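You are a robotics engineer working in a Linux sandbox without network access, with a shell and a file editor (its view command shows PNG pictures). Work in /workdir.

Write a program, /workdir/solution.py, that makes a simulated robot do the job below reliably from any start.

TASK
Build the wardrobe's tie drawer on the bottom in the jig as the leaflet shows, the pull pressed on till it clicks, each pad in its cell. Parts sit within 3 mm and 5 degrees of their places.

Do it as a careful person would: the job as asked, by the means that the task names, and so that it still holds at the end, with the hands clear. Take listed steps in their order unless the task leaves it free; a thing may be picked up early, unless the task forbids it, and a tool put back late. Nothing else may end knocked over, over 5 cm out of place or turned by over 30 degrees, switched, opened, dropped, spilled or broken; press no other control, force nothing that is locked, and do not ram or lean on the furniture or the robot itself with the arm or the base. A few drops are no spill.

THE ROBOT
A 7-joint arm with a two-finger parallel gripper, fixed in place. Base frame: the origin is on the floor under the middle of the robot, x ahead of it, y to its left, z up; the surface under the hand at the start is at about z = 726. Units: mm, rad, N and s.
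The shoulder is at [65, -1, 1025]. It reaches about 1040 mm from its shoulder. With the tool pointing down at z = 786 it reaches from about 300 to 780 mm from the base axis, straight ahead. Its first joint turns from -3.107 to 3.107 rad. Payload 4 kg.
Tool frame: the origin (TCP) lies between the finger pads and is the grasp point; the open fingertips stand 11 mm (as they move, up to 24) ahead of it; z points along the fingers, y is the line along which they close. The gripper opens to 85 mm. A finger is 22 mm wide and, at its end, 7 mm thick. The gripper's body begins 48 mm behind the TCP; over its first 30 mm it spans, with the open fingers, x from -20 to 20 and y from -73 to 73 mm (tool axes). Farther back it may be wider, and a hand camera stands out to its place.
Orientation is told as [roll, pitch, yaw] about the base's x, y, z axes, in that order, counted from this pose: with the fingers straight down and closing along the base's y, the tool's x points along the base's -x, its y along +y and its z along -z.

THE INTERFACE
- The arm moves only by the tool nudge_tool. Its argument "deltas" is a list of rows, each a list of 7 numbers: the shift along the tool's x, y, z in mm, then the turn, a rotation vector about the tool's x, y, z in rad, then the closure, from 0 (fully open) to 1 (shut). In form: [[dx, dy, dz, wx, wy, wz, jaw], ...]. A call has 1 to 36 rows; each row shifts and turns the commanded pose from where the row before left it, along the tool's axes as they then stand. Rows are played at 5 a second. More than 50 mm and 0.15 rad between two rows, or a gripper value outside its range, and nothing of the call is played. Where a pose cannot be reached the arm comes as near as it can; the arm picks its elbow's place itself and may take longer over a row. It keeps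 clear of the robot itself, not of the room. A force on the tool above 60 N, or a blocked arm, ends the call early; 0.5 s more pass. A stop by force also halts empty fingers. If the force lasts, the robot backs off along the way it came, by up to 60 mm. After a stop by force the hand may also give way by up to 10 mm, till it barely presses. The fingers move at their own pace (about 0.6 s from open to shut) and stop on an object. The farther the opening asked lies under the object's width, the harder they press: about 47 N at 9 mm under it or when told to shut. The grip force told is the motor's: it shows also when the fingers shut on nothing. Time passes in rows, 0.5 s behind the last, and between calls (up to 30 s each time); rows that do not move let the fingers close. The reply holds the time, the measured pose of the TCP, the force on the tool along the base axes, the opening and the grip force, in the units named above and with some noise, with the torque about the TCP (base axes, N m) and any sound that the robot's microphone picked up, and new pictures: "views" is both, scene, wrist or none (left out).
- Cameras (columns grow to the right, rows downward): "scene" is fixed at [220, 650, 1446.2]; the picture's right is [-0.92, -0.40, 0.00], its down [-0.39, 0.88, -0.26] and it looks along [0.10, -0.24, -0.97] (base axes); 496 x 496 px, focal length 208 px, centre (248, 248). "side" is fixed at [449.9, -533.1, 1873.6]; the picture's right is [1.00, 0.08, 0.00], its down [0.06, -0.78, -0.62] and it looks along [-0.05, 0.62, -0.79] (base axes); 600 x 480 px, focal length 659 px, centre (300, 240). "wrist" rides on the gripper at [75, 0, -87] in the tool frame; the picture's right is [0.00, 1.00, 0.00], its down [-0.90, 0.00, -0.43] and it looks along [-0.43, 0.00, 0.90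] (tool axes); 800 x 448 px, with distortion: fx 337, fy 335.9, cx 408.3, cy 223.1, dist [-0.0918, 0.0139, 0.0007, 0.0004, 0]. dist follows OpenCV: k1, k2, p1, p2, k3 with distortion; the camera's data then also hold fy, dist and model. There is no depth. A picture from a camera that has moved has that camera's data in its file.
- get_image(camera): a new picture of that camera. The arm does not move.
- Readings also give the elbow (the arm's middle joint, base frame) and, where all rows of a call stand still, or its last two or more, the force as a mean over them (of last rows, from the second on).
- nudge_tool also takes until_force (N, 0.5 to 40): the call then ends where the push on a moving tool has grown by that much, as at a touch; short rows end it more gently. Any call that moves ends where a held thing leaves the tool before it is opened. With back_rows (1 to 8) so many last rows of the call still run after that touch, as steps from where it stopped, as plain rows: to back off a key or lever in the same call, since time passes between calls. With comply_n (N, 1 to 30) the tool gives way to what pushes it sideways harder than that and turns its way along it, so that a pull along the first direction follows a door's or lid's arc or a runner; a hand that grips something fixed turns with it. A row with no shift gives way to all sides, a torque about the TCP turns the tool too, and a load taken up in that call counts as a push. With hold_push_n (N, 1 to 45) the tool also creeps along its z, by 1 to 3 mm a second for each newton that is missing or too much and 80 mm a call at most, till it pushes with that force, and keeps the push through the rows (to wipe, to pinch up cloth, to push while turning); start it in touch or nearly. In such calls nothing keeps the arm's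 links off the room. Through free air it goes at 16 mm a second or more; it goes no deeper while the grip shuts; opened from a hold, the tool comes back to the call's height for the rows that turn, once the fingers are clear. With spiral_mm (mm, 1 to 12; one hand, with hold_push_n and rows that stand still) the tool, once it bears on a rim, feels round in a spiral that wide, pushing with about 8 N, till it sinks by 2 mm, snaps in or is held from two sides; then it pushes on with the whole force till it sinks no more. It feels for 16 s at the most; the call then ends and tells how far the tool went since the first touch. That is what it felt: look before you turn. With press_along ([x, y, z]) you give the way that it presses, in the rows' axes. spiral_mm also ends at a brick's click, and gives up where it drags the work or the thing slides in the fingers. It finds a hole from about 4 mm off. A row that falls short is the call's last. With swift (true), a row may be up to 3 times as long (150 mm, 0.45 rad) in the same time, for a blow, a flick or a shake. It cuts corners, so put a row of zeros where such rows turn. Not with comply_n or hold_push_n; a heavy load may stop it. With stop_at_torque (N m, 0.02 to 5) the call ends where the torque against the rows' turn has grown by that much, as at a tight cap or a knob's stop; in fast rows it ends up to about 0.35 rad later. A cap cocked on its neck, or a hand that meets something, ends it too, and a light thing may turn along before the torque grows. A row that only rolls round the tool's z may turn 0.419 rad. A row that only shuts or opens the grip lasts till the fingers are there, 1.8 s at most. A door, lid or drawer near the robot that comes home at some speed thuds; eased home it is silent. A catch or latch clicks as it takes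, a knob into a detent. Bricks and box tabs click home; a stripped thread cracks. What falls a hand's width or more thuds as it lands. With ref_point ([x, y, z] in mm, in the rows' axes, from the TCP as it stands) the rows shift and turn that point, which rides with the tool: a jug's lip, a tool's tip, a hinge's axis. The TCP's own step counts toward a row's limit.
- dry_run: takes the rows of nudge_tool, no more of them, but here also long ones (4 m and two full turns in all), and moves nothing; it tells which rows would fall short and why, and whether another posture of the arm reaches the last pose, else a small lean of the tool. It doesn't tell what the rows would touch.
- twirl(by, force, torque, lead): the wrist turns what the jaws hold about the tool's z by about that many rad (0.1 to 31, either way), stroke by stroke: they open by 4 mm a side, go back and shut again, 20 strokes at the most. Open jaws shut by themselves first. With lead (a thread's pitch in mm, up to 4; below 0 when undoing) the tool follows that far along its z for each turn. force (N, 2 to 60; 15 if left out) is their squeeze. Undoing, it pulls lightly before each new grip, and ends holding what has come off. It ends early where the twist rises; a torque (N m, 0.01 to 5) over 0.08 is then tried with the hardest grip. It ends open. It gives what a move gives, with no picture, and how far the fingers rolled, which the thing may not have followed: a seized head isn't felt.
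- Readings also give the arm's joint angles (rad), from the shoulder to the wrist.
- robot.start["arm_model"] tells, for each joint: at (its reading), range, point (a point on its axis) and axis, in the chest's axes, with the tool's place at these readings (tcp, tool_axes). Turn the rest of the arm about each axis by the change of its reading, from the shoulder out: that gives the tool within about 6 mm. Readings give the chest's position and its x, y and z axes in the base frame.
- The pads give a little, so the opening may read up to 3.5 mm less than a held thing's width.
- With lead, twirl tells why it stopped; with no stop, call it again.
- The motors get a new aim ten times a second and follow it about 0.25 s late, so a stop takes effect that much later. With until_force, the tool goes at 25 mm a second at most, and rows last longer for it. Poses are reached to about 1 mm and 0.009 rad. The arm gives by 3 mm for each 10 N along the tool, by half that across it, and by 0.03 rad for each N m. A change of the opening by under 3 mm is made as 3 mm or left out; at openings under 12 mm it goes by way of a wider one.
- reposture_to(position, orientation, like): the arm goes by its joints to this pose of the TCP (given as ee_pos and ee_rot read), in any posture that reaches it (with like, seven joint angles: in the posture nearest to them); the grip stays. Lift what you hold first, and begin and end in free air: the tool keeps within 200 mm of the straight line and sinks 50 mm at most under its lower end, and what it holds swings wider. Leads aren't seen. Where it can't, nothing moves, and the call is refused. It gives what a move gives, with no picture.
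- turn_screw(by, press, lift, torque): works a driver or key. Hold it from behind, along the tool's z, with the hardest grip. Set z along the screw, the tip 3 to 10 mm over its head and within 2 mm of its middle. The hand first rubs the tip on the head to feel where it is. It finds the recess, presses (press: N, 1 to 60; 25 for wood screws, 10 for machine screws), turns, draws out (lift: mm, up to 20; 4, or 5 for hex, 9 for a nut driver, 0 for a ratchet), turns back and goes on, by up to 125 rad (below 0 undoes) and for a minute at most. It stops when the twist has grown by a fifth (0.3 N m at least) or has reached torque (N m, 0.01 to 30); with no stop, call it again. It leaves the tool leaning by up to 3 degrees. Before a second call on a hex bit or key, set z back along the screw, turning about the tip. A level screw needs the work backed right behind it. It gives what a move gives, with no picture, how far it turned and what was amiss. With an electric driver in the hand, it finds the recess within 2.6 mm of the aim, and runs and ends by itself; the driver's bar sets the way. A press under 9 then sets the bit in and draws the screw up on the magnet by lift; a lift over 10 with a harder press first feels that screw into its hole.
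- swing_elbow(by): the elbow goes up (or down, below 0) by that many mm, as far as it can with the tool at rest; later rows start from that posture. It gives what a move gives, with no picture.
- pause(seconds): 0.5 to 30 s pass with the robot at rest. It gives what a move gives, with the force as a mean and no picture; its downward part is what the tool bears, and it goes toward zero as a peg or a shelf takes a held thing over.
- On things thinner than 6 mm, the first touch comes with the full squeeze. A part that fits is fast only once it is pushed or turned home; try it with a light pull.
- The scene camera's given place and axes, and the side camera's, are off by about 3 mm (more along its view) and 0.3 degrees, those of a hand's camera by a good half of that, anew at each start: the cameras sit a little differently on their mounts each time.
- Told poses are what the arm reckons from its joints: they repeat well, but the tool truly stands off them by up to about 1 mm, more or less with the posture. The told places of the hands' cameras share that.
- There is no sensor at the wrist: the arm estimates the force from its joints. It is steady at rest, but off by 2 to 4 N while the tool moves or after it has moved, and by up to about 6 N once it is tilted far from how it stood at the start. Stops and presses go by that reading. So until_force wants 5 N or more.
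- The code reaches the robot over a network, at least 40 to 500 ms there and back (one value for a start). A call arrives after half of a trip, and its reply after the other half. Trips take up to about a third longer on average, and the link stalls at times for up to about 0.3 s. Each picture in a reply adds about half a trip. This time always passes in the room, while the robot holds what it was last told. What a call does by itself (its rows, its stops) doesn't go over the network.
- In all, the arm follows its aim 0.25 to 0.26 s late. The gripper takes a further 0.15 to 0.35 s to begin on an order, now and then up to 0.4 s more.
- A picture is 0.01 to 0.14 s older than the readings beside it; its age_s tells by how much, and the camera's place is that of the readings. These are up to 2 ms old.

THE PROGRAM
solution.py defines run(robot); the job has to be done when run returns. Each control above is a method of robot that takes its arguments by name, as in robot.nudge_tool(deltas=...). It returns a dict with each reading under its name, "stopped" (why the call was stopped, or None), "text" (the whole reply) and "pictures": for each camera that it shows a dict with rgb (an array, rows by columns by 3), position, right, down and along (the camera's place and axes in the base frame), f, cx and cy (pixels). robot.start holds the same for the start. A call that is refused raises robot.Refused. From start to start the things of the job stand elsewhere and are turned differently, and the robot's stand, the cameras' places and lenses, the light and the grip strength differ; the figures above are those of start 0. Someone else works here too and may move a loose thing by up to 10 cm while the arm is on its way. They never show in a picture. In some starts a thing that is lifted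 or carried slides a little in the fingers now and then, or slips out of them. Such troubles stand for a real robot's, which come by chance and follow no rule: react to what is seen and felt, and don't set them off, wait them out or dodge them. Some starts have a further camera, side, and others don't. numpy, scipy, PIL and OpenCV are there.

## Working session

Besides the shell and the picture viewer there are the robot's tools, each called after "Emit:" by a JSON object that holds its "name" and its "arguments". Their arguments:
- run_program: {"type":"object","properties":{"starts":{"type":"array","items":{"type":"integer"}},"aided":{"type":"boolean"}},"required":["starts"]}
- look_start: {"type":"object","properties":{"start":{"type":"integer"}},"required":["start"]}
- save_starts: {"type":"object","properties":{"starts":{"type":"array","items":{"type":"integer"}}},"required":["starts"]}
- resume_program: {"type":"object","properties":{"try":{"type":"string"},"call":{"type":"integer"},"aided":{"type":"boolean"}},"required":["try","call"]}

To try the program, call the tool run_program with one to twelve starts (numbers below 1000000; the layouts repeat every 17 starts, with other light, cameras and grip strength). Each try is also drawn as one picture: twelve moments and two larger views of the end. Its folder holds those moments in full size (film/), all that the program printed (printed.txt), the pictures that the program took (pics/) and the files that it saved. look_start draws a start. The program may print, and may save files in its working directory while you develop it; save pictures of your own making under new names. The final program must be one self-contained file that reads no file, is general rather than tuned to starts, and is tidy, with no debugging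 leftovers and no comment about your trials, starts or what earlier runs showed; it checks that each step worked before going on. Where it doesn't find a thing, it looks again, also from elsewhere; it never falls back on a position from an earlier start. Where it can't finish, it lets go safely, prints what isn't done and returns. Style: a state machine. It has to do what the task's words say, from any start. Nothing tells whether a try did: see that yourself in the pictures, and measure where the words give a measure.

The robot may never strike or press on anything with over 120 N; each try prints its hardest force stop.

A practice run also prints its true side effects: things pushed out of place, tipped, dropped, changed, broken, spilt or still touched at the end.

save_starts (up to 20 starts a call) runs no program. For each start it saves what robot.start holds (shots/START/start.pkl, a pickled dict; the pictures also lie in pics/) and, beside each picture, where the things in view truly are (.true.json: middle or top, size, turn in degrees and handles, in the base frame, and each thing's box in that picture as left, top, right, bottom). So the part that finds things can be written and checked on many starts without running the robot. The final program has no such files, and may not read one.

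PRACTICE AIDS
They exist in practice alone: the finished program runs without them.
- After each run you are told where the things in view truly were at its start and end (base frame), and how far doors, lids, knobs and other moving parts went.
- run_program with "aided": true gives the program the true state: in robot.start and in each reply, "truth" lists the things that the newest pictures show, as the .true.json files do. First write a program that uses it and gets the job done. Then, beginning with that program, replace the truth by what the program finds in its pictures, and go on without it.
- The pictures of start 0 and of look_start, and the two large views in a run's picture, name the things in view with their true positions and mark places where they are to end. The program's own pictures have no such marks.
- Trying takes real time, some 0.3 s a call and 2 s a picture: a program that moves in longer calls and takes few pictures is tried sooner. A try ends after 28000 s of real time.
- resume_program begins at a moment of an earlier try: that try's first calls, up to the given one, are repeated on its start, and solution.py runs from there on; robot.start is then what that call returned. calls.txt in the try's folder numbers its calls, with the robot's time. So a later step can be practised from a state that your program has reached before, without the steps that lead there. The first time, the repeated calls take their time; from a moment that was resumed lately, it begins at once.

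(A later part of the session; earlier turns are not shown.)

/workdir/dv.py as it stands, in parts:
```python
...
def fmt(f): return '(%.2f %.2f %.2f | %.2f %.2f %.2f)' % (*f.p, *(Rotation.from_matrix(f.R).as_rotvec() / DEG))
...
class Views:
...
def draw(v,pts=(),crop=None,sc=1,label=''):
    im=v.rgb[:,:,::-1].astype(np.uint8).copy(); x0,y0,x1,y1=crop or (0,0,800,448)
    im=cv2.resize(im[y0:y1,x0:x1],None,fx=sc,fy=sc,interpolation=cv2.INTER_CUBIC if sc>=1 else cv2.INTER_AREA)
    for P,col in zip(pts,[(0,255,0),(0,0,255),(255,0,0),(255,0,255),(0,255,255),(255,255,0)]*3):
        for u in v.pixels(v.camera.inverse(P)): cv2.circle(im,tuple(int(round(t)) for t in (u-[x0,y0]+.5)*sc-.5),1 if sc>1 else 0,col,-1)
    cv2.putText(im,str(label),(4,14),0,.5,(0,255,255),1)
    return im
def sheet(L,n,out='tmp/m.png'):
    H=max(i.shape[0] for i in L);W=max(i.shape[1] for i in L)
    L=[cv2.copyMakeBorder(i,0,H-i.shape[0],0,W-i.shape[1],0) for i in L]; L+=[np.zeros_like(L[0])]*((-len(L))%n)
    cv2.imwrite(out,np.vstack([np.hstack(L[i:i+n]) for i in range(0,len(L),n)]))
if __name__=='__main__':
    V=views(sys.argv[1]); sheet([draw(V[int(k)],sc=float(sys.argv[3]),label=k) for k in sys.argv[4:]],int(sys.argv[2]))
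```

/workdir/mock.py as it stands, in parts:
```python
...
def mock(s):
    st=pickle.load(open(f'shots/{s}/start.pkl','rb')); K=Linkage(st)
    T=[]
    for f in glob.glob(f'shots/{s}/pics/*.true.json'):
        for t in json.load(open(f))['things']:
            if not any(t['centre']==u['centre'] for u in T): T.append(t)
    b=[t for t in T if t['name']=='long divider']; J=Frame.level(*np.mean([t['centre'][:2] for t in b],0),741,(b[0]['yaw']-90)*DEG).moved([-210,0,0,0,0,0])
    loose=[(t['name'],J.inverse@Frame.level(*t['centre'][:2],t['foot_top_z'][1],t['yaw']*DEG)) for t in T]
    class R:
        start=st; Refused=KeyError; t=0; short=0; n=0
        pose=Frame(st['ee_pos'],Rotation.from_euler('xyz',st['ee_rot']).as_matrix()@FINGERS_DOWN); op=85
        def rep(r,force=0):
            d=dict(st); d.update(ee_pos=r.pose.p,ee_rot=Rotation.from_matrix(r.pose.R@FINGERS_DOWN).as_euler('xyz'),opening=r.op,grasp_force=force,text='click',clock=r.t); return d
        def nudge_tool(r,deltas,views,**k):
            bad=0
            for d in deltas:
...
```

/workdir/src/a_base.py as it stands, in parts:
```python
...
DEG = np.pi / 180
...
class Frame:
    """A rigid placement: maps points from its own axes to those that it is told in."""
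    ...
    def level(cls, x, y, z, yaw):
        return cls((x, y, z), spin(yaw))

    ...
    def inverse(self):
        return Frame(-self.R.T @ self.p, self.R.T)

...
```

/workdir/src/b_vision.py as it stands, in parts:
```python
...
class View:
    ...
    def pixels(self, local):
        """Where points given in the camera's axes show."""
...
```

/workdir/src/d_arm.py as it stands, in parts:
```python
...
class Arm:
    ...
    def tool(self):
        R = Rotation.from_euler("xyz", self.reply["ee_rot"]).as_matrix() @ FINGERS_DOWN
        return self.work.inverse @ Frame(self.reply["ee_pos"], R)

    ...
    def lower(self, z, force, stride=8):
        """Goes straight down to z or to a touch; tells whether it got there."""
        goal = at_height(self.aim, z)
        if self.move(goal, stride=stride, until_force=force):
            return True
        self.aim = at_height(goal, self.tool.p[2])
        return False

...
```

```bash
cd /workdir; cat > tmp/s2.py <<'E'
import glob,re,numpy as np
np.set_printoptions(suppress=True,precision=2,linewidth=200)
def P(l):
    m=re.match(r'  t=(\S+) \[(.*?)\] yaw (\S+) \[(.*?)\] off \[(.*?)\] F \[(.*?)\] M \[(.*?)\]',l)
    return m and np.array([float(x) for g in m.groups() for x in g.split()])
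A=[];B=[];N=[]
for d in sorted(glob.glob('runs/012_*')):
    L=open(d+'/notes.txt').read().split('\n')
    for i,l in enumerate(L):
        if l.startswith('lined'):
            a=P(L[i-1]); b=P(L[i+1])
            n=0
            while P(L[i-1-n]) is not None: n+=1
            N.append(n)
            if a is None or b is None: continue
            A.append(np.r_[(b-a)[1:7],n])
            for j in range(i+2,min(i+9,len(L))):
                c=P(L[j])
                if c is not None:
                    if j+3<len(L) and L[j+3].startswith('PROBE') and abs(float(L[j+3].split()[3]))<1.2 and abs(float(L[j+3].split()[5]))<.12: B.append(np.r_[(c-b)[[1,2,9,4,5,6]]])
                    break
A=np.array(A);B=np.array(B)
print(len(A),'creep rms',np.sqrt((A**2).mean(0)),'max',np.abs(A).max(0)); print('n=1',np.sqrt((A[A[:,6]==1]**2).mean(0)))
print(len(B),'descent rms',np.sqrt((B**2).mean(0)),'max',np.abs(B).max(0)); print(np.bincount(N))
E
python tmp/s2.py; grep -n -A14 "^PECK" runs/012_start31/notes.txt | grep -E "t=|lined|PECK" | cut -c1-130 | sed -n 1,60p
```

```text
214 creep rms [0.17 0.19 0.24 0.04 0.04 0.04 5.31] max [ 0.9  0.7  0.8  0.2  0.1  0.1 11. ]
n=1 [0.25 0.24 0.37 0.06 0.03 0.   1.  ]
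117 descent rms [0.3  0.32 0.33 0.04 0.05 0.05] max [1.1 1.2 0.9 0.2 0.3 0.4]
[ 0 13 21 40 35 31 26 19 13  8  3  5]
46:PECK 0 [0. 0. 0.]
47-  t=42.9 [-120.6   18.7   63.7] yaw -89.5 [0.3 0. ] off [-0.2  0.2  1.2] F [-1. -0. -1.] M [0.06 0.06 0.1 ] op 12.0 46.7  
48-  t=44.3 [-120.7   18.7   63.6] yaw -89.5 [0.3 0. ] off [-0.5  0.4  1.1] F [-1.  0. -0.] M [-0.12 -0.11  0.18] op 12.0 46.7  
49-  t=45.7 [-120.3   18.8   63.8] yaw -89.5 [0.3 0. ] off [-0.2  0.7  1.3] F [-1.  0. -1.] M [-0.2   0.07  0.2 ] op 12.0 46.7  
50-  t=47.2 [-120.1   18.5   63.8] yaw -89.5 [0.3 0. ] off [0.1 0.4 1.3] F [-0.  0. -1.] M [-0.16  0.07  0.09] op 12.0 46.4  
51-lined (-0.14 0.27 -42.71 | -0.00 0.11 -0.03)
52-  t=48.0 [-120.2   18.4   63.3] yaw -89.5 [0.3 0. ] off [-0.   0.4  0.8] F [-0. -0. -1.] M [-0.17  0.04  0.05] op 12.0 46.4  
56-  t=50.1 [-120.2   18.8   55.6] yaw -89.5 [0.3 0. ] off [-0.   0.8  1.1] F [-0. -1. -1.] M [0.05 0.06 0.19] op 12.0 46.3  
98:PECK 0 [0. 0. 0.]
99-  t=74.4 [120.   19.8  63.5] yaw -90.2 [0.  0.1] off [0.3 1.  0.8] F [-1.  0. -1.] M [-0.16 -0.01  0.23] op 12.0 46.5  
100-  t=75.9 [120.   19.2  63.9] yaw -90.2 [0.  0.1] off [0.4 0.8 1.2] F [-1. -0. -1.] M [-0.06  0.04  0.17] op 12.0 47.0  
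101-  t=77.3 [119.7  18.8  64.2] yaw -90.2 [0.  0.1] off [0.1 0.5 1.5] F [-1. -0. -0.] M [-0.03  0.14  0.15] op 12.0 46.4  
102-lined (-0.10 0.13 -42.52 | 0.11 0.00 -0.00)
103-  t=78.2 [120.   18.8  64. ] yaw -90.2 [0.  0.1] off [0.4 0.5 1.3] F [-0. -0. -1.] M [-0.05  0.15  0.15] op 12.0 47.4  
107-  t=80.2 [120.   19.3  55.8] yaw -90.2 [-0.1  0.1] off [0.5 1.  1.1] F [-2. -1. -1.] M [ 0.1  -0.13  0.16] op 12.0 46.8  
112-  t=81.2 [120.2  19.4  52.3] yaw -90.2 [-0.1  0.1] off [0.6 1.1 0.6] F [-2.  0. -1.] M [-0.02 -0.11  0.08] op 12.0 46.5 {'unti
150:PECK 0 [0. 0. 0.]
151-  t=104.9 [ -0.4 -96.  116.5] yaw 0.4 [0.1 0. ] off [0.4 0.3 0.8] F [-2.  0. -2.] M [-0.06 -0.08  0.16] op 12.0 46.2  
152-  t=106.3 [ -0.3 -96.2 116.6] yaw 0.2 [ 0.1 -0.1] off [0.6 0.4 0.9] F [-0.  0. -1.] M [-0.25  0.05  0.02] op 12.0 47.1  
153-  t=107.8 [ -0.4 -95.6 116.8] yaw 0.2 [ 0.2 -0.1] off [0.6 1.  1.1] F [-1.  1. -1.] M [-0.21  0.07  0.11] op 12.0 46.4  
154-  t=109.2 [ -1.  -95.9 116.3] yaw 0.2 [ 0.1 -0.1] off [0.1 1.  0.6] F [-1.  0. -1.] M [-0.06 -0.    0.12] op 12.0 46.7  
155-  t=110.7 [ -0.9 -95.9 116.8] yaw 0.2 [ 0.1 -0.1] off [0.2 1.1 1.1] F [-0.  1. -1.] M [-0.17  0.1   0.1 ] op 12.0 47.2  
156-  t=112.1 [ -1.  -96.9 116. ] yaw 0.2 [ 0.2 -0.1] off [0.1 0.2 0.3] F [-1. -0. -2.] M [-0.1  -0.01  0.09] op 12.0 46.4  
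157-  t=113.5 [ -1.  -95.7 116.7] yaw 0.3 [ 0.1 -0.1] off [0.  1.2 1. ] F [-1. -0. -2.] M [-0.19 -0.14  0.12] op 12.0 47.1  
158-  t=115.1 [ -0.8 -95.8 116.6] yaw 0.1 [ 0.1 -0.1] off [0.2 1.3 0.9] F [-2. -1. -1.] M [ 0.11 -0.03  0.19] op 12.0 47.0  
159-  t=116.5 [ -0.6 -96.8 116.9] yaw 0.2 [ 0.1 -0.1] off [0.4 0.3 1.2] F [-0.  0. -0.] M [-0.14  0.07  0.1 ] op 12.0 46.9  
160-lined (0.12 -0.39 -6.77 | 0.11 0.00 0.04)
161-  t=117.4 [ -0.4 -96.6 116.9] yaw 0.1 [ 0.1 -0.1] off [0.6 0.6 1.2] F [-0. -0. -1.] M [-0.13  0.06  0.1 ] op 12.0 46.7  
178:PECK 1 [0.  0.6 0.6]
179-  t=124.4 [ -0.7 -95.  116.5] yaw 0.0 [0.2 0.6] off [-0.3  0.7  0.9] F [-1. -1. -1.] M [-0.09  0.06  0.18] op 12.0 46.8  
180-  t=125.8 [ -0.1 -94.8 116.8] yaw 0.4 [0.2 0.5] off [0.2 1.2 1.2] F [ 0. -0. -2.] M [-0.05  0.22  0.08] op 12.0 46.7  
181-  t=127.3 [  0.2 -95.5 115.8] yaw 0.3 [0.2 0.5] off [0.6 0.8 0.2] F [ 0.  1. -2.] M [-0.31  0.32  0.18] op 12.0 46.8  
182-  t=128.7 [  0.2 -95.8 116.3] yaw 0.3 [0.2 0.5] off [0.8 0.6 0.7] F [-1.  0. -1.] M [-0.09  0.04  0.04] op 12.0 46.3  
183-  t=130.2 [ -0.9 -96.  116.7] yaw 0.3 [0.2 0.5] off [-0.1  0.5  1.1] F [-1. -0. -1.] M [ 0.02 -0.01  0.28] op 12.0 47.1  
184-lined (-0.30 0.45 -6.91 | 0.17 -0.28 0.08)
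185-  t=131.0 [ -0.7 -95.9 116.6] yaw 0.3 [0.2 0.6] off [0.1 0.5 1. ] F [-1. -0. -1.] M [ 0.03 -0.01  0.28] op 12.0 47.2  
189-  t=133.1 [ -0.7 -95.6 111.7] yaw 0.3 [0.3 0.6] off [0.1 0.8 4.1] F [-1. -2.  5.] M [-0.13 -0.04  0.2 ] op 12.0 46.7  
195:PECK 2 [ 0.  -0.6 -0.6]
196-  t=135.1 [ -0.8 -95.7 116.3] yaw 0.3 [0.2 0.6] off [-0.5  1.1  0.7] F [-1. -1. -0.] M [0.06 0.01 0.13] op 12.0 47.0  
197-  t=136.6 [  0.3 -96.9 116.4] yaw 0.3 [0.2 0.5] off [0.5 0.6 0.8] F [-2.  0. -2.] M [-0.16 -0.19 -0.02] op 12.0 47.1  
198-  t=138.0 [ -0.8 -96.9 116.2] yaw 0.3 [0.2 0.5] off [-0.3  0.6  0.6] F [-0.  1. -2.] M [-0.12  0.19  0.08] op 12.0 47.0  
199-lined (-0.15 -0.54 -7.41 | 0.17 -0.28 0.08)
200-  t=138.8 [ -0.6 -97.  116.3] yaw 0.3 [0.2 0.6] off [-0.1  0.5  0.7] F [ 0.  1. -2.] M [-0.11  0.19  0.07] op 12.0 46.8  
204-  t=140.9 [ -0.7 -97.  109.1] yaw 0.3 [0.3 0.3] off [-0.2  0.5  1.5] F [-1.  1.  1.] M [ 0.02 -0.08  0.16] op 12.0 46.9  
208-  t=142.1 [ -0.9 -96.9 119.9] yaw 0.3 [0.1 0.7] off [-0.4  0.7  0.3] F [ 0.  0. -2.] M [-0.17  0.04  0.18] op 12.0 46.4  
217:PECK 3 [0.6 0.  0. ]
218-  t=145.9 [  0.6 -95.6 115.6] yaw 0.4 [-0.1  1.5] off [-0.2  0.6  0. ] F [-0.  0. -1.] M [-0.29  0.18  0.14] op 12.0 46.8  
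219-  t=147.3 [  0.3 -95.3 116.4] yaw 0.1 [-0.   1.4] off [-0.5  1.1  0.8] F [-1. -1. -1.] M [-0.08 -0.09  0.09] op 12.0 46.7  
220-  t=148.8 [  0.8 -96.2 116.6] yaw 0.1 [-0.   1.4] off [-0.   0.5  1. ] F [-0.  1. -2.] M [-0.3   0.19  0.1 ] op 12.0 46.2  
221-  t=150.2 [ -0.  -95.6 116.4] yaw 0.2 [-0.   1.4] off [-0.7  1.1  0.8] F [-0.  1. -2.] M [-0.14  0.25  0.2 ] op 12.0 46.8  
222-  t=151.6 [  0.4 -95.9 115.9] yaw 0.1 [-0.   1.4] off [-0.4  1.   0.3] F [-0.  1. -1.] M [-0.25  0.23  0.15] op 12.0 46.4  
223-lined (0.54 0.31 -7.68 | -0.01 -0.25 -0.06)
224-  t=152.5 [  0.7 -95.6 116.2] yaw 0.1 [-0.   1.4] off [-0.1  1.2  0.6] F [ 0.  1. -1.] M [-0.28  0.22  0.12] op 12.0 46.5  
228-  t=154.6 [  0.5 -95.2 111.6] yaw 0.1 [0.1 1.5] off [-0.2  1.7  4. ] F [ 0. -0.  7.] M [-0.19  0.31  0.09] op 12.0 46.8  
266:PECK 4 [-0.6  0.   0. ]
267-  t=182.5 [ -1.9 -95.7 115.3] yaw 0.2 [-0.2 -0. ] off [-0.7  0.6  0.5] F [-0. -0. -1.] M [-0.23  0.1   0.16] op 12.0 47.1  
268-  t=184.0 [ -0.7 -95.6 115.8] yaw 0.1 [-0.1  0.1] off [0.  0.9 1. ] F [-1. -1. -1.] M [-0.01  0.06 -0.01] op 12.0 47.0  
269-  t=185.4 [ -1.5 -96.4 115.5] yaw 0.2 [-0.2 -0. ] off [-0.6  0.3  0.7] F [-0.  1. -1.] M [-0.27  0.14 -0.02] op 12.0 46.9  
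270-  t=186.8 [ -0.9 -95.7 115.4] yaw 0.0 [-0.2 -0. ] off [-0.1  0.9  0.6] F [-1. -1. -1.] M [-0.03 -0.01  0.29] op 12.0 46.9  
271-  t=188.3 [ -0.9 -95.6 115.6] yaw 0.0 [-0.2 -0. ] off [-0.   1.1  0.8] F [ 0.  0. -2.] M [-0.02  0.16  0.07] op 12.0 46.7  
```

```bash
cd /workdir; for s in 22 31; do echo == $s; awk '/## grasp pull/{f=1} f' runs/012_start$s/notes.txt | grep -v "^  view" | sed 's/stopped in row.*asked/STOP/; s/until_force/uf/' | cut -c1-175 | awk '/## hover|## press_pull/{c++} c<3' | head -48; done
```

```text
== 22
## grasp pull
  t=442.9 [-71.7 176.5  22.3] yaw -70.1 [9.1 3.6] off [ 1.2  0.6 -0.6] F [-1. -0.  1.] M [ 0.1  -0.13  0.02] op 46.8 0.1  
  t=444.2 [-71.1 176.4   4.8] yaw -70.1 [9.1 3.6] off [ 1.8  0.5 -1.1] F [-1.  1.  1.] M [-0.12 -0.16  0.02] op 46.8 0.0 {'uf': 10} 
  t=445.9 [-71.1 176.5   5.3] yaw -70.1 [9.2 3.6] off [ 1.8  0.6 -0.6] F [-1.  1.  1.] M [-0.1  -0.13  0.03] op 34.0 40.7  
  t=446.7 [-71.1 176.5   5.3] yaw -70.1 [9.2 3.6] off [ 1.8  0.6 -0.6] F [-1.  1.  1.] M [-0.1  -0.13  0.03] op 34.0 41.1  
channel 0.0126270335
gripped (-0.21 -0.05 -0.04 | -0.00 0.00 -0.45) [1.  0.8]
follow (-0.36 -0.00 -1.06 | -0.00 0.55 -0.03) 1.8
held (-0.10 -0.05 0.59 | -0.00 -0.09 -0.45)
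  t=448.2 [-71.3 176.   29.9] yaw -70.1 [9.2 3.6] off [ 1.6  0.1 -0. ] F [-1. -1. -2.] M [ 0.2  -0.23 -0.14] op 34.0 40.2  
## check_grip pull
mates [[0.71, -0.98, 0.02], [0.71, -0.61, 0.02]]
  t=453.9 [-22.2 -77.8 100.8] yaw 179.8 [ -0.2 -10. ] off [1.1 0.8 0.6] F [-2.  0. -0.] M [-0.01 -0.15 -0.03] op 34.0 40.6  
follow (0.15 0.07 0.40 | -0.00 -0.21 0.10) 1.83
checked (0.02 0.07 -0.00 | -0.00 0.00 0.06) [1.   0.81] (-0.10 -0.05 0.59 | -0.00 -0.09 -0.45)
  t=454.9 [   3.6 -105.4  100.4] yaw -179.5 [-0.  -9.9] off [1.1 0.2 0.2] F [-1. -0. -1.] M [-0.05 -0.15 -0.04] op 34.0 40.5  
## press_pull pull
PECK 0 [ 0.   -0.83  0.  ]
  t=455.7 [   4.2 -106.    88.5] yaw -179.0 [  0.  -10.1] off [ 1.7 -0.   0.3] F [-1. -3.  0.] M [ 0.29 -0.18  0.13] op 34.0 41.0  
  t=457.1 [   2.3 -105.5   88.7] yaw -179.0 [  0. -10.] off [0.6 0.5 0.5] F [ 0. -0. -1.] M [ 0.1   0.04 -0.04] op 34.0 40.6  
  t=458.5 [   2.4 -105.8   88.4] yaw -178.9 [  0.1 -10. ] off [0.7 0.3 0.2] F [-1. -1. -1.] M [ 0.2  -0.13 -0.02] op 34.0 40.8  
lined (-0.08 -0.27 2.17 | -0.11 -0.12 0.47)
  t=459.3 [   2.5 -106.    88.5] yaw -178.9 [  0. -10.] off [0.8 0.1 0.3] F [-1. -1. -1.] M [ 0.18 -0.13 -0.03] op 34.0 41.3  
  t=460.7 [   2.3 -105.2   85.4] yaw -179.0 [-0.  -9.8] off [ 0.6  0.9 10.2] F [-1.  1. -0.] M [-0.1  -0.19 -0.07] op 34.0 40.8 {'uf': 8} STOP; the commanded pose now lies on 
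  t=462.1 [   2.3 -105.7   78.2] yaw -179.0 [ 0.1 -9.8] off [0.6 0.4 0.8] F [-1. -1.  1.] M [ 0.19 -0.1   0.07] op 34.0 40.9  
  t=462.9 [   2.3 -105.6   78.2] yaw -179.0 [ 0.1 -9.8] off [ 0.6  0.5 -0. ] F [-1. -1.  2.] M [ 0.2  -0.11  0.07] op 34.0 40.3  
  t=464.7 [   2.3 -105.2   75.8] yaw -179.0 [ 0.4 -9.7] off [ 0.6  0.9 11.6] F [-1. -6. 33.] M [ 0.17 -0.24  0.14] op 34.0 40.7  
  t=465.7 [   3.3 -106.    76.4] yaw -179.0 [ 0.1 -9.7] off [1.6 0.1 0.6] F [-1. -0. -0.] M [ 0.03 -0.18  0.03] op 34.0 41.1  
  t=467.7 [   2.5 -105.2   67.2] yaw -179.4 [  0.3 -10.1] off [ 0.8  0.9 10.8] F [ 1. -5. 31.] M [ 0.26 -0.37 -0.  ] op 34.0 40.4  
  t=468.7 [   2.8 -105.5   68.1] yaw -178.9 [-0.  -9.9] off [1.1 0.6 0.9] F [-2. -1. -0.] M [ 0.19 -0.21  0.09] op 34.0 40.7  
  t=469.5 [   2.7 -105.4   68.2] yaw -178.9 [-0.  -9.9] off [1.  0.7 1. ] F [-2. -1. -0.] M [ 0.19 -0.2   0.07] op 34.0 40.6  
follow (0.26 0.04 8.23 | 0.00 0.20 0.46) 1.77
SEATED (0.43 0.20 1.20 | -0.23 0.20 0.90) False
  t=471.5 [   3.2 -105.9   95.7] yaw -178.8 [ 0.  -9.8] off [0.7 0.1 0.5] F [-1.  0. -2.] M [ 0.01 -0.24 -0.3 ] op 34.0 41.2  
## check_grip pull
mates [[0.71, -0.98, 0.02], [0.71, -0.61, 0.02]]
  t=472.5 [-23.5 -78.2  92.5] yaw -180.0 [-0.1 -9.9] off [-0.2  0.4  0.5] F [ 0. -2. -1.] M [ 0.36 -0.02  0.05] op 34.0 40.9  
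follow (0.06 -0.04 0.13 | 0.00 -0.14 0.02) 1.74
checked (0.10 -0.11 -0.00 | 0.00 -0.00 -0.08) [1.   0.74] (0.17 0.05 8.81 | -0.00 0.11 0.07)
  t=473.6 [   2.7 -106.5   92.8] yaw -180.0 [-0.1 -9.9] off [ 0.6 -1.   0.8] F [-2.  0.  1.] M [-0.07 -0.11 -0.01] op 34.0 41.0  
## press_pull pull
PECK 1 [0.  0.6 0.6]
  t=474.4 [   2.8 -104.7   80.5] yaw -180.0 [ -0.1 -10. ] off [0.7 0.2 0.5] F [-1. -2.  1.] M [ 0.22 -0.13  0.2 ] op 34.0 41.3  
  t=475.8 [   2.2 -104.5   80.8] yaw -179.6 [-0.  -9.9] off [0.4 0.5 0.8] F [-0. -0. -1.] M [ 0.13  0.15 -0.03] op 34.0 40.8  
  t=477.1 [   2.3 -104.5   80.6] yaw -179.6 [-0.  -9.9] off [0.5 0.7 0.6] F [-1.  0. -0.] M [-0.02 -0.11 -0.04] op 34.0 41.0  
  t=478.5 [   2.9 -104.9   81.3] yaw -179.6 [-0.  -9.9] off [1.1 0.4 1.3] F [-1. -2. -0.] M [ 0.28 -0.16  0.06] op 34.0 40.6  
  t=479.9 [   2.2 -105.4   81.3] yaw -179.8 [ -0.3 -10.2] off [ 0.5 -0.1  1.3] F [-1. -1.  0.] M [ 0.11  0.03 -0.05] op 34.0 40.9  
  t=481.3 [   1.9 -105.2   81.1] yaw -179.8 [ -0.2 -10.2] off [ 0.2 -0.   1.1] F [-1. -1. -0.] M [0.17 0.07 0.05] op 34.0 41.1  
== 31
## grasp pull
  t=560.6 [-234.9  154.8   21.7] yaw -147.6 [ 5.6 -8.5] off [ 0.1  1.8 -0.7] F [-1. -0. -1.] M [-0.19  0.06  0.01] op 47.2 0.0  
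  t=561.9 [-234.6  154.1    4.5] yaw -147.6 [ 5.6 -8.5] off [ 0.4  1.1 -0.9] F [-2. -1. -0.] M [-0.13 -0.12  0.05] op 47.2 0.1 {'uf': 10} 
  t=563.6 [-234.5  154.     4.6] yaw -147.6 [ 5.6 -8.5] off [ 0.4  1.  -0.8] F [-2. -0. -0.] M [-0.2  -0.11  0.03] op 34.1 46.9  
  t=564.5 [-234.5  154.     4.6] yaw -147.6 [ 5.6 -8.5] off [ 0.4  1.  -0.8] F [-2. -1. -0.] M [-0.18 -0.1   0.05] op 34.1 46.8  
channel 0.027027763
gripped (-0.55 -0.18 0.10 | -0.00 0.00 -0.06) [1.   0.74]
follow (0.00 -0.00 -0.14 | -0.00 0.42 -0.01) 1.77
held (-1.52 -0.18 0.95 | 0.00 0.20 -0.06)
  t=566.0 [-234.7  154.6   29. ] yaw -147.6 [ 5.6 -8.5] off [ 0.3  1.6 -0.4] F [-2. -1. -1.] M [-0.18  0.02 -0.15] op 34.1 46.1  
## check_grip pull
mates [[-0.44, -0.08, 0.07], [-0.44, 0.02, 0.07]]
  t=569.7 [-23.5 -77.8  98.8] yaw 179.7 [  0.2 -10. ] off [-0.2  0.8 -1.1] F [-1.  0. -1.] M [-0.24 -0.02 -0.01] op 34.1 46.4  
follow (0.16 0.04 0.31 | -0.00 -0.17 0.01) 1.74
checked (0.04 0.04 0.00 | -0.00 0.00 0.01) [1.   0.73] (-1.52 -0.18 0.95 | 0.00 0.20 -0.06)
  t=570.8 [   2.2 -104.1   98.9] yaw -179.8 [  0.2 -10. ] off [-0.5  0.5 -1.1] F [-1. -0. -1.] M [-0.12  0.08 -0.09] op 34.1 45.8  
## press_pull pull
PECK 0 [0. 0. 0.]
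  t=571.6 [   3.3 -103.9   86.7] yaw -179.7 [  0.2 -10.3] off [ 0.6  0.8 -1.3] F [-1.  1. -1.] M [-0.29  0.03 -0.09] op 34.1 46.9  
  t=573.1 [   2.5 -103.7   86.6] yaw 179.9 [  0.1 -10.3] off [ 0.1  1.4 -1.4] F [-0.  0. -0.] M [-0.21  0.06 -0.18] op 34.1 46.5  
  t=574.5 [   2.6 -104.7   86.4] yaw -179.8 [  0.2 -10.3] off [ 0.2  0.7 -1.6] F [-2.  1. -1.] M [-0.42 -0.11  0.01] op 34.1 46.6  
  t=575.9 [   2.4 -104.6   86.6] yaw -179.8 [  0.2 -10.3] off [-0.   0.8 -1.4] F [-1. -0. -0.] M [-0.19  0.08 -0.02] op 34.1 46.5  
lined (-0.26 0.11 0.63 | 0.17 -0.11 0.13)
  t=576.8 [   2.6 -104.8   86.5] yaw -179.9 [  0.2 -10.2] off [ 0.1  0.7 -1.5] F [-1. -0. -1.] M [-0.19  0.06 -0.02] op 34.1 46.7  
  t=578.5 [   3.  -104.4   75.9] yaw -179.9 [  0.2 -10.2] off [0.5 1.1 0.9] F [-1. -1.  5.] M [-0.23  0.2   0.01] op 34.1 47.0 {'uf': 8} 
  t=579.9 [   2.9 -104.6   74.8] yaw -179.9 [  0.2 -10.1] off [0.5 0.9 6.9] F [-1. -4. 19.] M [-0.42  0.16 -0.01] op 34.1 46.5   heard:snap
  t=580.8 [   2.9 -104.7   74.8] yaw -179.9 [  0.2 -10.2] off [ 0.5  0.7 -0. ] F [ 0. -0.  5.] M [-0.26  0.18 -0.01] op 34.1 46.6  
  t=582.6 [   2.9 -104.6   74.7] yaw -179.9 [  0.3 -10.2] off [ 0.5  0.9 13.9] F [-1. -7. 34.] M [-0.54  0.09  0.02] op 34.1 46.8  
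  t=583.6 [   2.9 -104.6   74.7] yaw -179.8 [  0.3 -10.3] off [0.5 0.9 0. ] F [0. 0. 5.] M [-0.3   0.13 -0.02] op 34.1 46.4  
  t=585.7 [   3.1 -104.4   64.8] yaw -179.8 [  0.3 -10.5] off [ 0.6  1.  10.1] F [-2. -6. 26.] M [-0.39 -0.4   0.25] op 34.1 45.0  
  t=586.7 [   3.1 -104.4   64.8] yaw -179.8 [  0.2 -10.4] off [0.6 1.  0. ] F [-2. -1.  3.] M [-0.2  -0.44  0.24] op 34.1 45.4  
  t=587.5 [   3.1 -104.4   64.8] yaw -179.8 [  0.2 -10.5] off [0.6 1.  0. ] F [-2. -1.  3.] M [-0.22 -0.28  0.19] op 34.1 44.7  
follow (0.03 0.08 10.10 | -0.00 0.49 -0.05) 1.72
SEATED (0.39 0.34 -0.08 | 0.17 0.20 0.02) False
  t=589.8 [   2.6 -104.3   93.6] yaw -179.8 [  0.1 -10.3] off [-0.1  0.4 -1.4] F [-1. -1. -3.] M [-0.39 -0.07 -0.03] op 34.1 45.1  
## check_grip pull
mates [[-0.44, -0.08, 0.07], [-0.44, 0.02, 0.07]]
  t=590.9 [  -0.8 -100.2   90.8] yaw 179.8 [ -3.8 -11.5] off [ 22.5 -21.6   1. ] F [ 31. -28.  14.] M [-0.9  -0.39  0.57] op 34.1 46.0  
  t=592.5 [ -24.5 -100.    89.3] yaw -179.9 [-4.  -9.6] off [ -1.3 -21.4  -0.5] F [ 2. -3. -0.] M [-0.18  0.2   0.12] op 34.1 45.3  stopped in row 2: the arm was blocked; the 
TROUBLE the hand was stopped on its way (stopped in row 2: the arm was blocked; the commanded pose is now the measured one)
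## recover pull
  t=593.4 [ -24.6 -100.2   89.2] yaw -180.0 [-3.7 -9.6] off [-0.1 -0.2 -0.1] F [ 2. -3. -1.] M [-0.09  0.14  0.1 ] op 34.1 45.1   stops so far:1
  t=594.3 [ -24.6 -100.2   89.2] yaw -180.0 [-3.7 -9.7] off [-0.1 -0.2 -0.6] F [ 2. -2. -1.] M [-0.11  0.11  0.09] op 34.1 44.8   stops so far:1
  t=595.7 [-68.8 -88.2 106.7] yaw -172.6 [-11.4 -13.2] off [ 165.  -242.    90.3] F [ 6. -4.  4.] M [ 0.33  0.09 -0.55] op 34.5 35.9  stopped in row 4: the arm was blocked (ha
TROUBLE the hand was stopped on its way (stopped in row 4: the arm was blocked (hand on something outside); the commanded pose is now the measured one)
## recover pull
  t=597.0 [-69.6 -88.4 107.1] yaw -173.0 [-11.3 -13.2] off [-0.7 -0.3  0.4] F [ 6. -5.  4.] M [ 0.37  0.31 -0.54] op 34.5 46.3   stops so far:2
  t=597.9 [-69.6 -88.3 107.2] yaw -173.0 [-11.2 -13.1] off [-0.7 -0.1  0.5] F [ 6. -5.  4.] M [ 0.37  0.29 -0.54] op 34.5 45.8   stops so far:2
```

```bash
cd /workdir; cat > tmp/s3.py <<'E'
exec(open('dv.py').read().split("if __name__")[0])
import re
L=[]
for s in (19,21,22,24,26,31):
    N=open(f'runs/012_start{s}/notes.txt').read().split('\n'); V=Views(f'012_start{s}')
    i=N.index('## grasp pull'); k=[int(l.split()[1]) for l in N[i:] if l.startswith('  view')][0]
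    ch=[l for l in N[i:] if l.startswith('channel')][0]
    row=[]
    for j in (k-2,k-1,k):
        v=V[j]; t=[t for t in v.truth if 'pull' in t['name']][0]
        P=v.work.inverse@Frame.level(*t['centre'][:2],t['foot_top_z'][1],t['yaw']*DEG)
        c=v.pixels(v.camera.inverse(P.p)); h=[60,110,170][j-k+2]
        x0=int(np.clip(c[0]-h,0,800-2*h)); y0=int(np.clip(c[1]-h*1.2,0,448-2*h))
        L.append(draw(v,[P([[0,25,0],[0,27,0],[0,29,0]])],(x0,y0,x0+2*h,y0+2*h),260/(2*h),f'{s} {j} {ch[8:14]}'))
    print(s,k,ch,fmt(P),t.get('handles'))
sheet(L,6)
E
python tmp/s3.py
```

```text
19 108 channel -0.058439348 (-215.64 196.08 -9.79 | 0.00 0.00 -15.84) None
21 116 channel -0.18835315 (-25.98 170.78 -10.00 | -0.00 -0.00 125.98) None
22 93 channel 0.0126270335 (-70.71 173.80 -10.16 | -0.00 0.00 -69.99) None
24 111 channel 0.12507485 (-101.38 170.56 -9.65 | 0.00 -0.00 52.02) None
26 111 channel -0.23555373 (-77.02 172.17 -9.29 | 0.00 0.00 163.81) None
31 112 channel 0.027027763 (-237.63 151.62 -9.84 | 0.00 0.00 32.22) None
```

View /workdir/tmp/m.png

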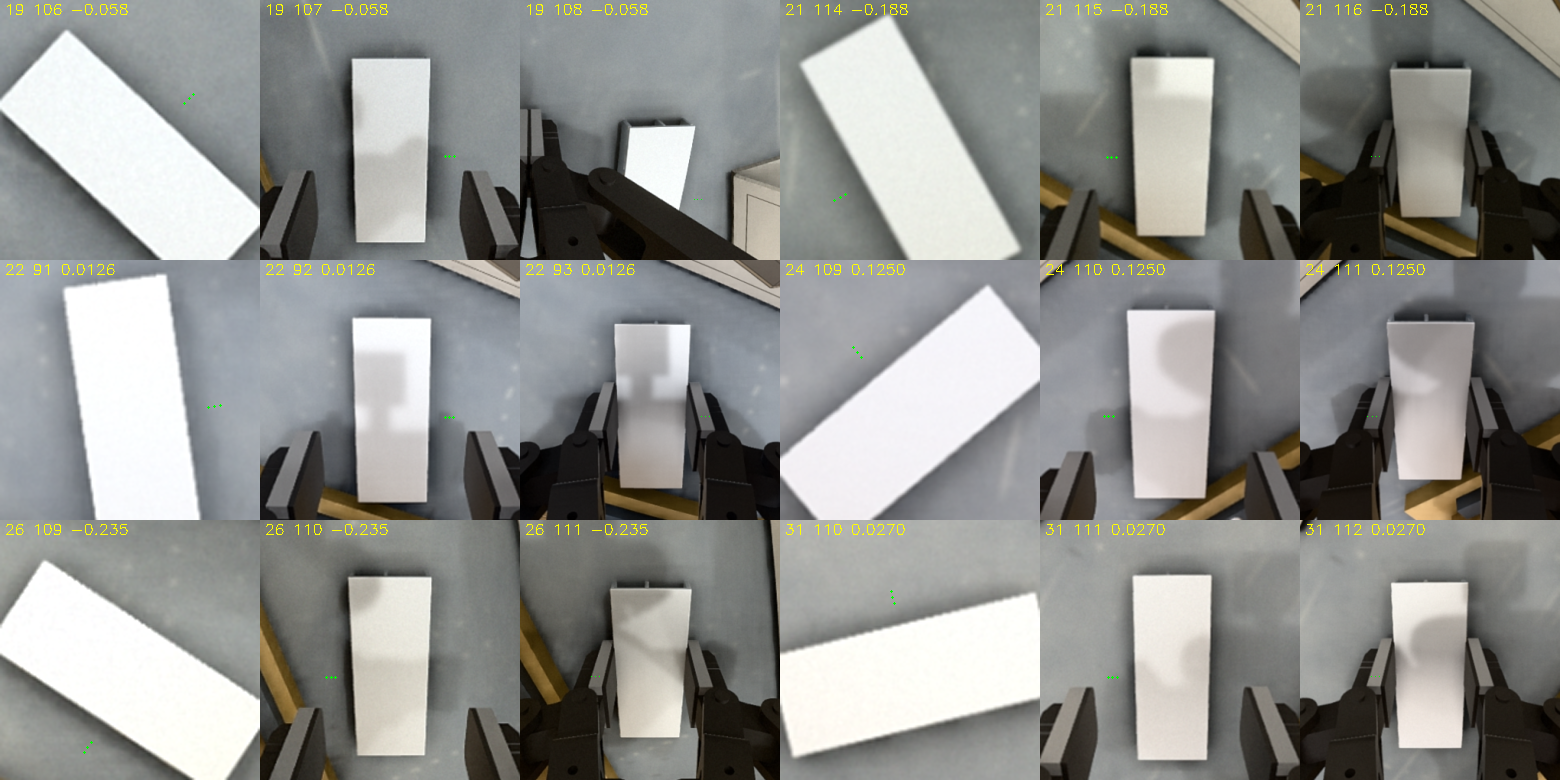

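```bash
cd /workdir; cat > tmp/s4.py <<'E'
exec(open('dv.py').read().split("if __name__")[0])
L=[]
for s in (21,22,24,31):
    N=open(f'runs/012_start{s}/notes.txt').read().split('\n'); V=Views(f'012_start{s}')
    i=N.index('## grasp pull'); k=[int(l.split()[1]) for l in N[i:] if l.startswith('  view')][0]
    t=[t for t in V[k].truth if 'pull' in t['name']][0]
    P=V[k].work.inverse@Frame.level(*t['centre'][:2],t['foot_top_z'][1],t['yaw']*DEG)
    for j in (k-1,k,k+1,k+2):
        v=V[j]; Q=P if j<=k else v.tool@V[k].tool.inverse@P
        e=45*np.sign(Q.inverse(v.camera.p)[0]); c=v.pixels(v.camera.inverse(Q([e,0,0])))
        x0=int(c[0]-65); y0=int(c[1]-30)
        L.append(draw(v,[],(x0,y0,x0+130,y0+50),3,f'{s} {j}'))
sheet(L,4)
E
python tmp/s4.py;  awk '/## grasp pull/{f=1} f' runs/012_start21/notes.txt | grep -v "^  view" | sed 's/stopped in row.*asked/STOP/; s/until_force/uf/' | cut -c1-175 | head -36
```

```text
## grasp pull
  t=544.7 [-28.7 175.5  19.6] yaw -53.9 [ 0.1 -0.1] off [-0.5 -0.4 -1.3] F [-4. -1. -0.] M [ 0.35 -0.66  0.24] op 47.3 0.1  
  t=546.0 [-28.9 175.    2.8] yaw -53.9 [ 0. -0.] off [-0.6 -0.9 -1.1] F [-3. -2.  0.] M [ 0.3  -0.45  0.1 ] op 47.3 0.0 {'uf': 10} 
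  t=547.8 [-28.9 175.    2.7] yaw -53.9 [ 0.1 -0.1] off [-0.7 -0.9 -1.2] F [-3. -2.  0.] M [ 0.28 -0.47  0.09] op 33.9 50.6  
  t=548.6 [-28.9 175.    2.7] yaw -53.9 [ 0.1 -0.1] off [-0.7 -0.9 -1.2] F [-3. -2.  0.] M [ 0.28 -0.47  0.09] op 33.9 50.8  
channel -0.18835315
gripped (0.02 -0.00 0.03 | -0.00 -0.00 0.09) [1.   0.74]
follow (-0.06 0.00 0.09 | -0.00 -0.05 0.00) 1.71
held (-0.26 0.00 1.22 | -0.00 0.00 0.09)
  t=550.2 [-29.4 175.6  27.8] yaw -53.9 [ 0. -0.] off [-1.1 -0.3 -0.1] F [-4. -1. -3.] M [ 0.19 -0.7  -0.05] op 33.9 50.2  
## check_grip pull
mates [[0.69, 0.05, -0.01], [0.69, 0.15, -0.01]]
  t=554.0 [ 19.7 -79.4  96.5] yaw 0.1 [-0.1 -0. ] off [-0.3 -0.8 -1.6] F [-3. -0. -2.] M [ 0.09 -0.52  0.21] op 33.9 50.4  
follow (0.65 0.03 -0.94 | -0.00 0.18 0.01) 1.7
checked (-0.00 0.00 0.00 | -0.00 -0.00 0.00) [0.87 0.84] (0.39 0.03 0.28 | -0.00 0.18 0.10)
  t=555.1 [  -4.9 -105.3   97.8] yaw 0.1 [ 0.1 -0.2] off [-0.1 -0.6 -1.2] F [-3.  0. -1.] M [ 0.19 -0.74 -0.02] op 33.9 50.0  
## press_pull pull
PECK 0 [ 0.   -1.45 -1.45]
  t=556.0 [  -4.7 -106.8   86.2] yaw 0.1 [ 0.2 -0.3] off [ 0.  -0.7 -0.8] F [-2. -1. -0.] M [ 0.3  -0.37  0.08] op 33.9 50.3  
  t=557.4 [  -4.8 -106.3   85.9] yaw 0.1 [ 0.2 -0.3] off [-0.  -0.5 -1.1] F [-3. -1. -1.] M [ 0.2  -0.67 -0.02] op 33.9 50.6  
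  t=558.9 [  -4.8 -106.2   85.8] yaw 0.1 [ 0.2 -0.3] off [-0.  -0.3 -1.2] F [-4. -0. -0.] M [ 0.06 -0.76  0.36] op 33.9 50.0  
lined (-0.02 -1.37 0.81 | 0.23 -0.10 0.10)
  t=559.7 [  -4.6 -106.1   85.8] yaw 0.1 [ 0.2 -0.3] off [ 0.2 -0.2 -1.2] F [-3. -0. -0.] M [ 0.06 -0.76  0.36] op 33.9 50.5  
  t=561.3 [  -4.9 -105.7   81.9] yaw 0.1 [ 0.2 -0.3] off [-0.1  0.2  7.9] F [-3. -0. -1.] M [ 0.34 -0.61  0.21] op 33.9 50.6 {'uf': 8} STOP; the commanded pose now lies on the
  t=562.7 [  -4.8 -105.5   81.6] yaw 0.2 [ 0.9 -0.2] off [-0.   0.4  7.7] F [-2. -4. 17.] M [ 0.45 -0.41 -0.04] op 33.9 50.1  
  t=563.5 [  -4.2 -106.3   81.7] yaw 0.1 [ 0.2 -0.2] off [ 0.5 -0.5  0.1] F [-3. -0. -0.] M [ 0.1  -0.62 -0.01] op 33.9 50.0  
  t=565.4 [  -4.3 -105.7   79.7] yaw 0.2 [ 1.2 -0.4] off [ 0.5  0.2 12. ] F [ 1. -7. 27.] M [ 0.48 -0.48  0.11] op 34.5 50.7  
  t=566.4 [  -4.7 -106.1   79.9] yaw 0.2 [ 0.2 -0.3] off [ 0.1 -0.2  0.2] F [-2. -1. -1.] M [ 0.26 -0.4   0.08] op 34.5 50.5  
  t=568.6 [  -4.5 -103.4   59.7] yaw 0.3 [ 0.3 -0.3] off [ 0.3  2.4 -0.2] F [-2. -1.  0.] M [ 0.44 -0.45  0.3 ] op 22.9 50.8  stopped in row 7: the held thing left the tool; t
  t=569.4 [  -4.5 -103.4   59.8] yaw 0.3 [ 0.3 -0.3] off [-0.  -0.   0.1] F [-2. -1. -0.] M [ 0.47 -0.44  0.33] op 22.9 50.8  
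  t=570.2 [  -4.5 -103.4   59.8] yaw 0.5 [ 0.4 -0.3] off [-0.1  0.1  0.1] F [-2. -1. -0.] M [ 0.48 -0.42  0.35] op 22.9 50.7  
follow None 0.0
SEATED (0.24 1.49 -14.19 | 0.40 -0.10 0.50) False
  t=572.4 [  -4.7 -106.4   93.2] yaw -0.2 [-0.1 -0.2] off [ 0.  -0.2 -0.8] F [-3. -3. -3.] M [ 0.23 -0.53  0.26] op 22.9 51.1  
## check_grip pull
mates [[0.69, 0.05, -0.01], [0.69, 0.15, -0.01]]
```

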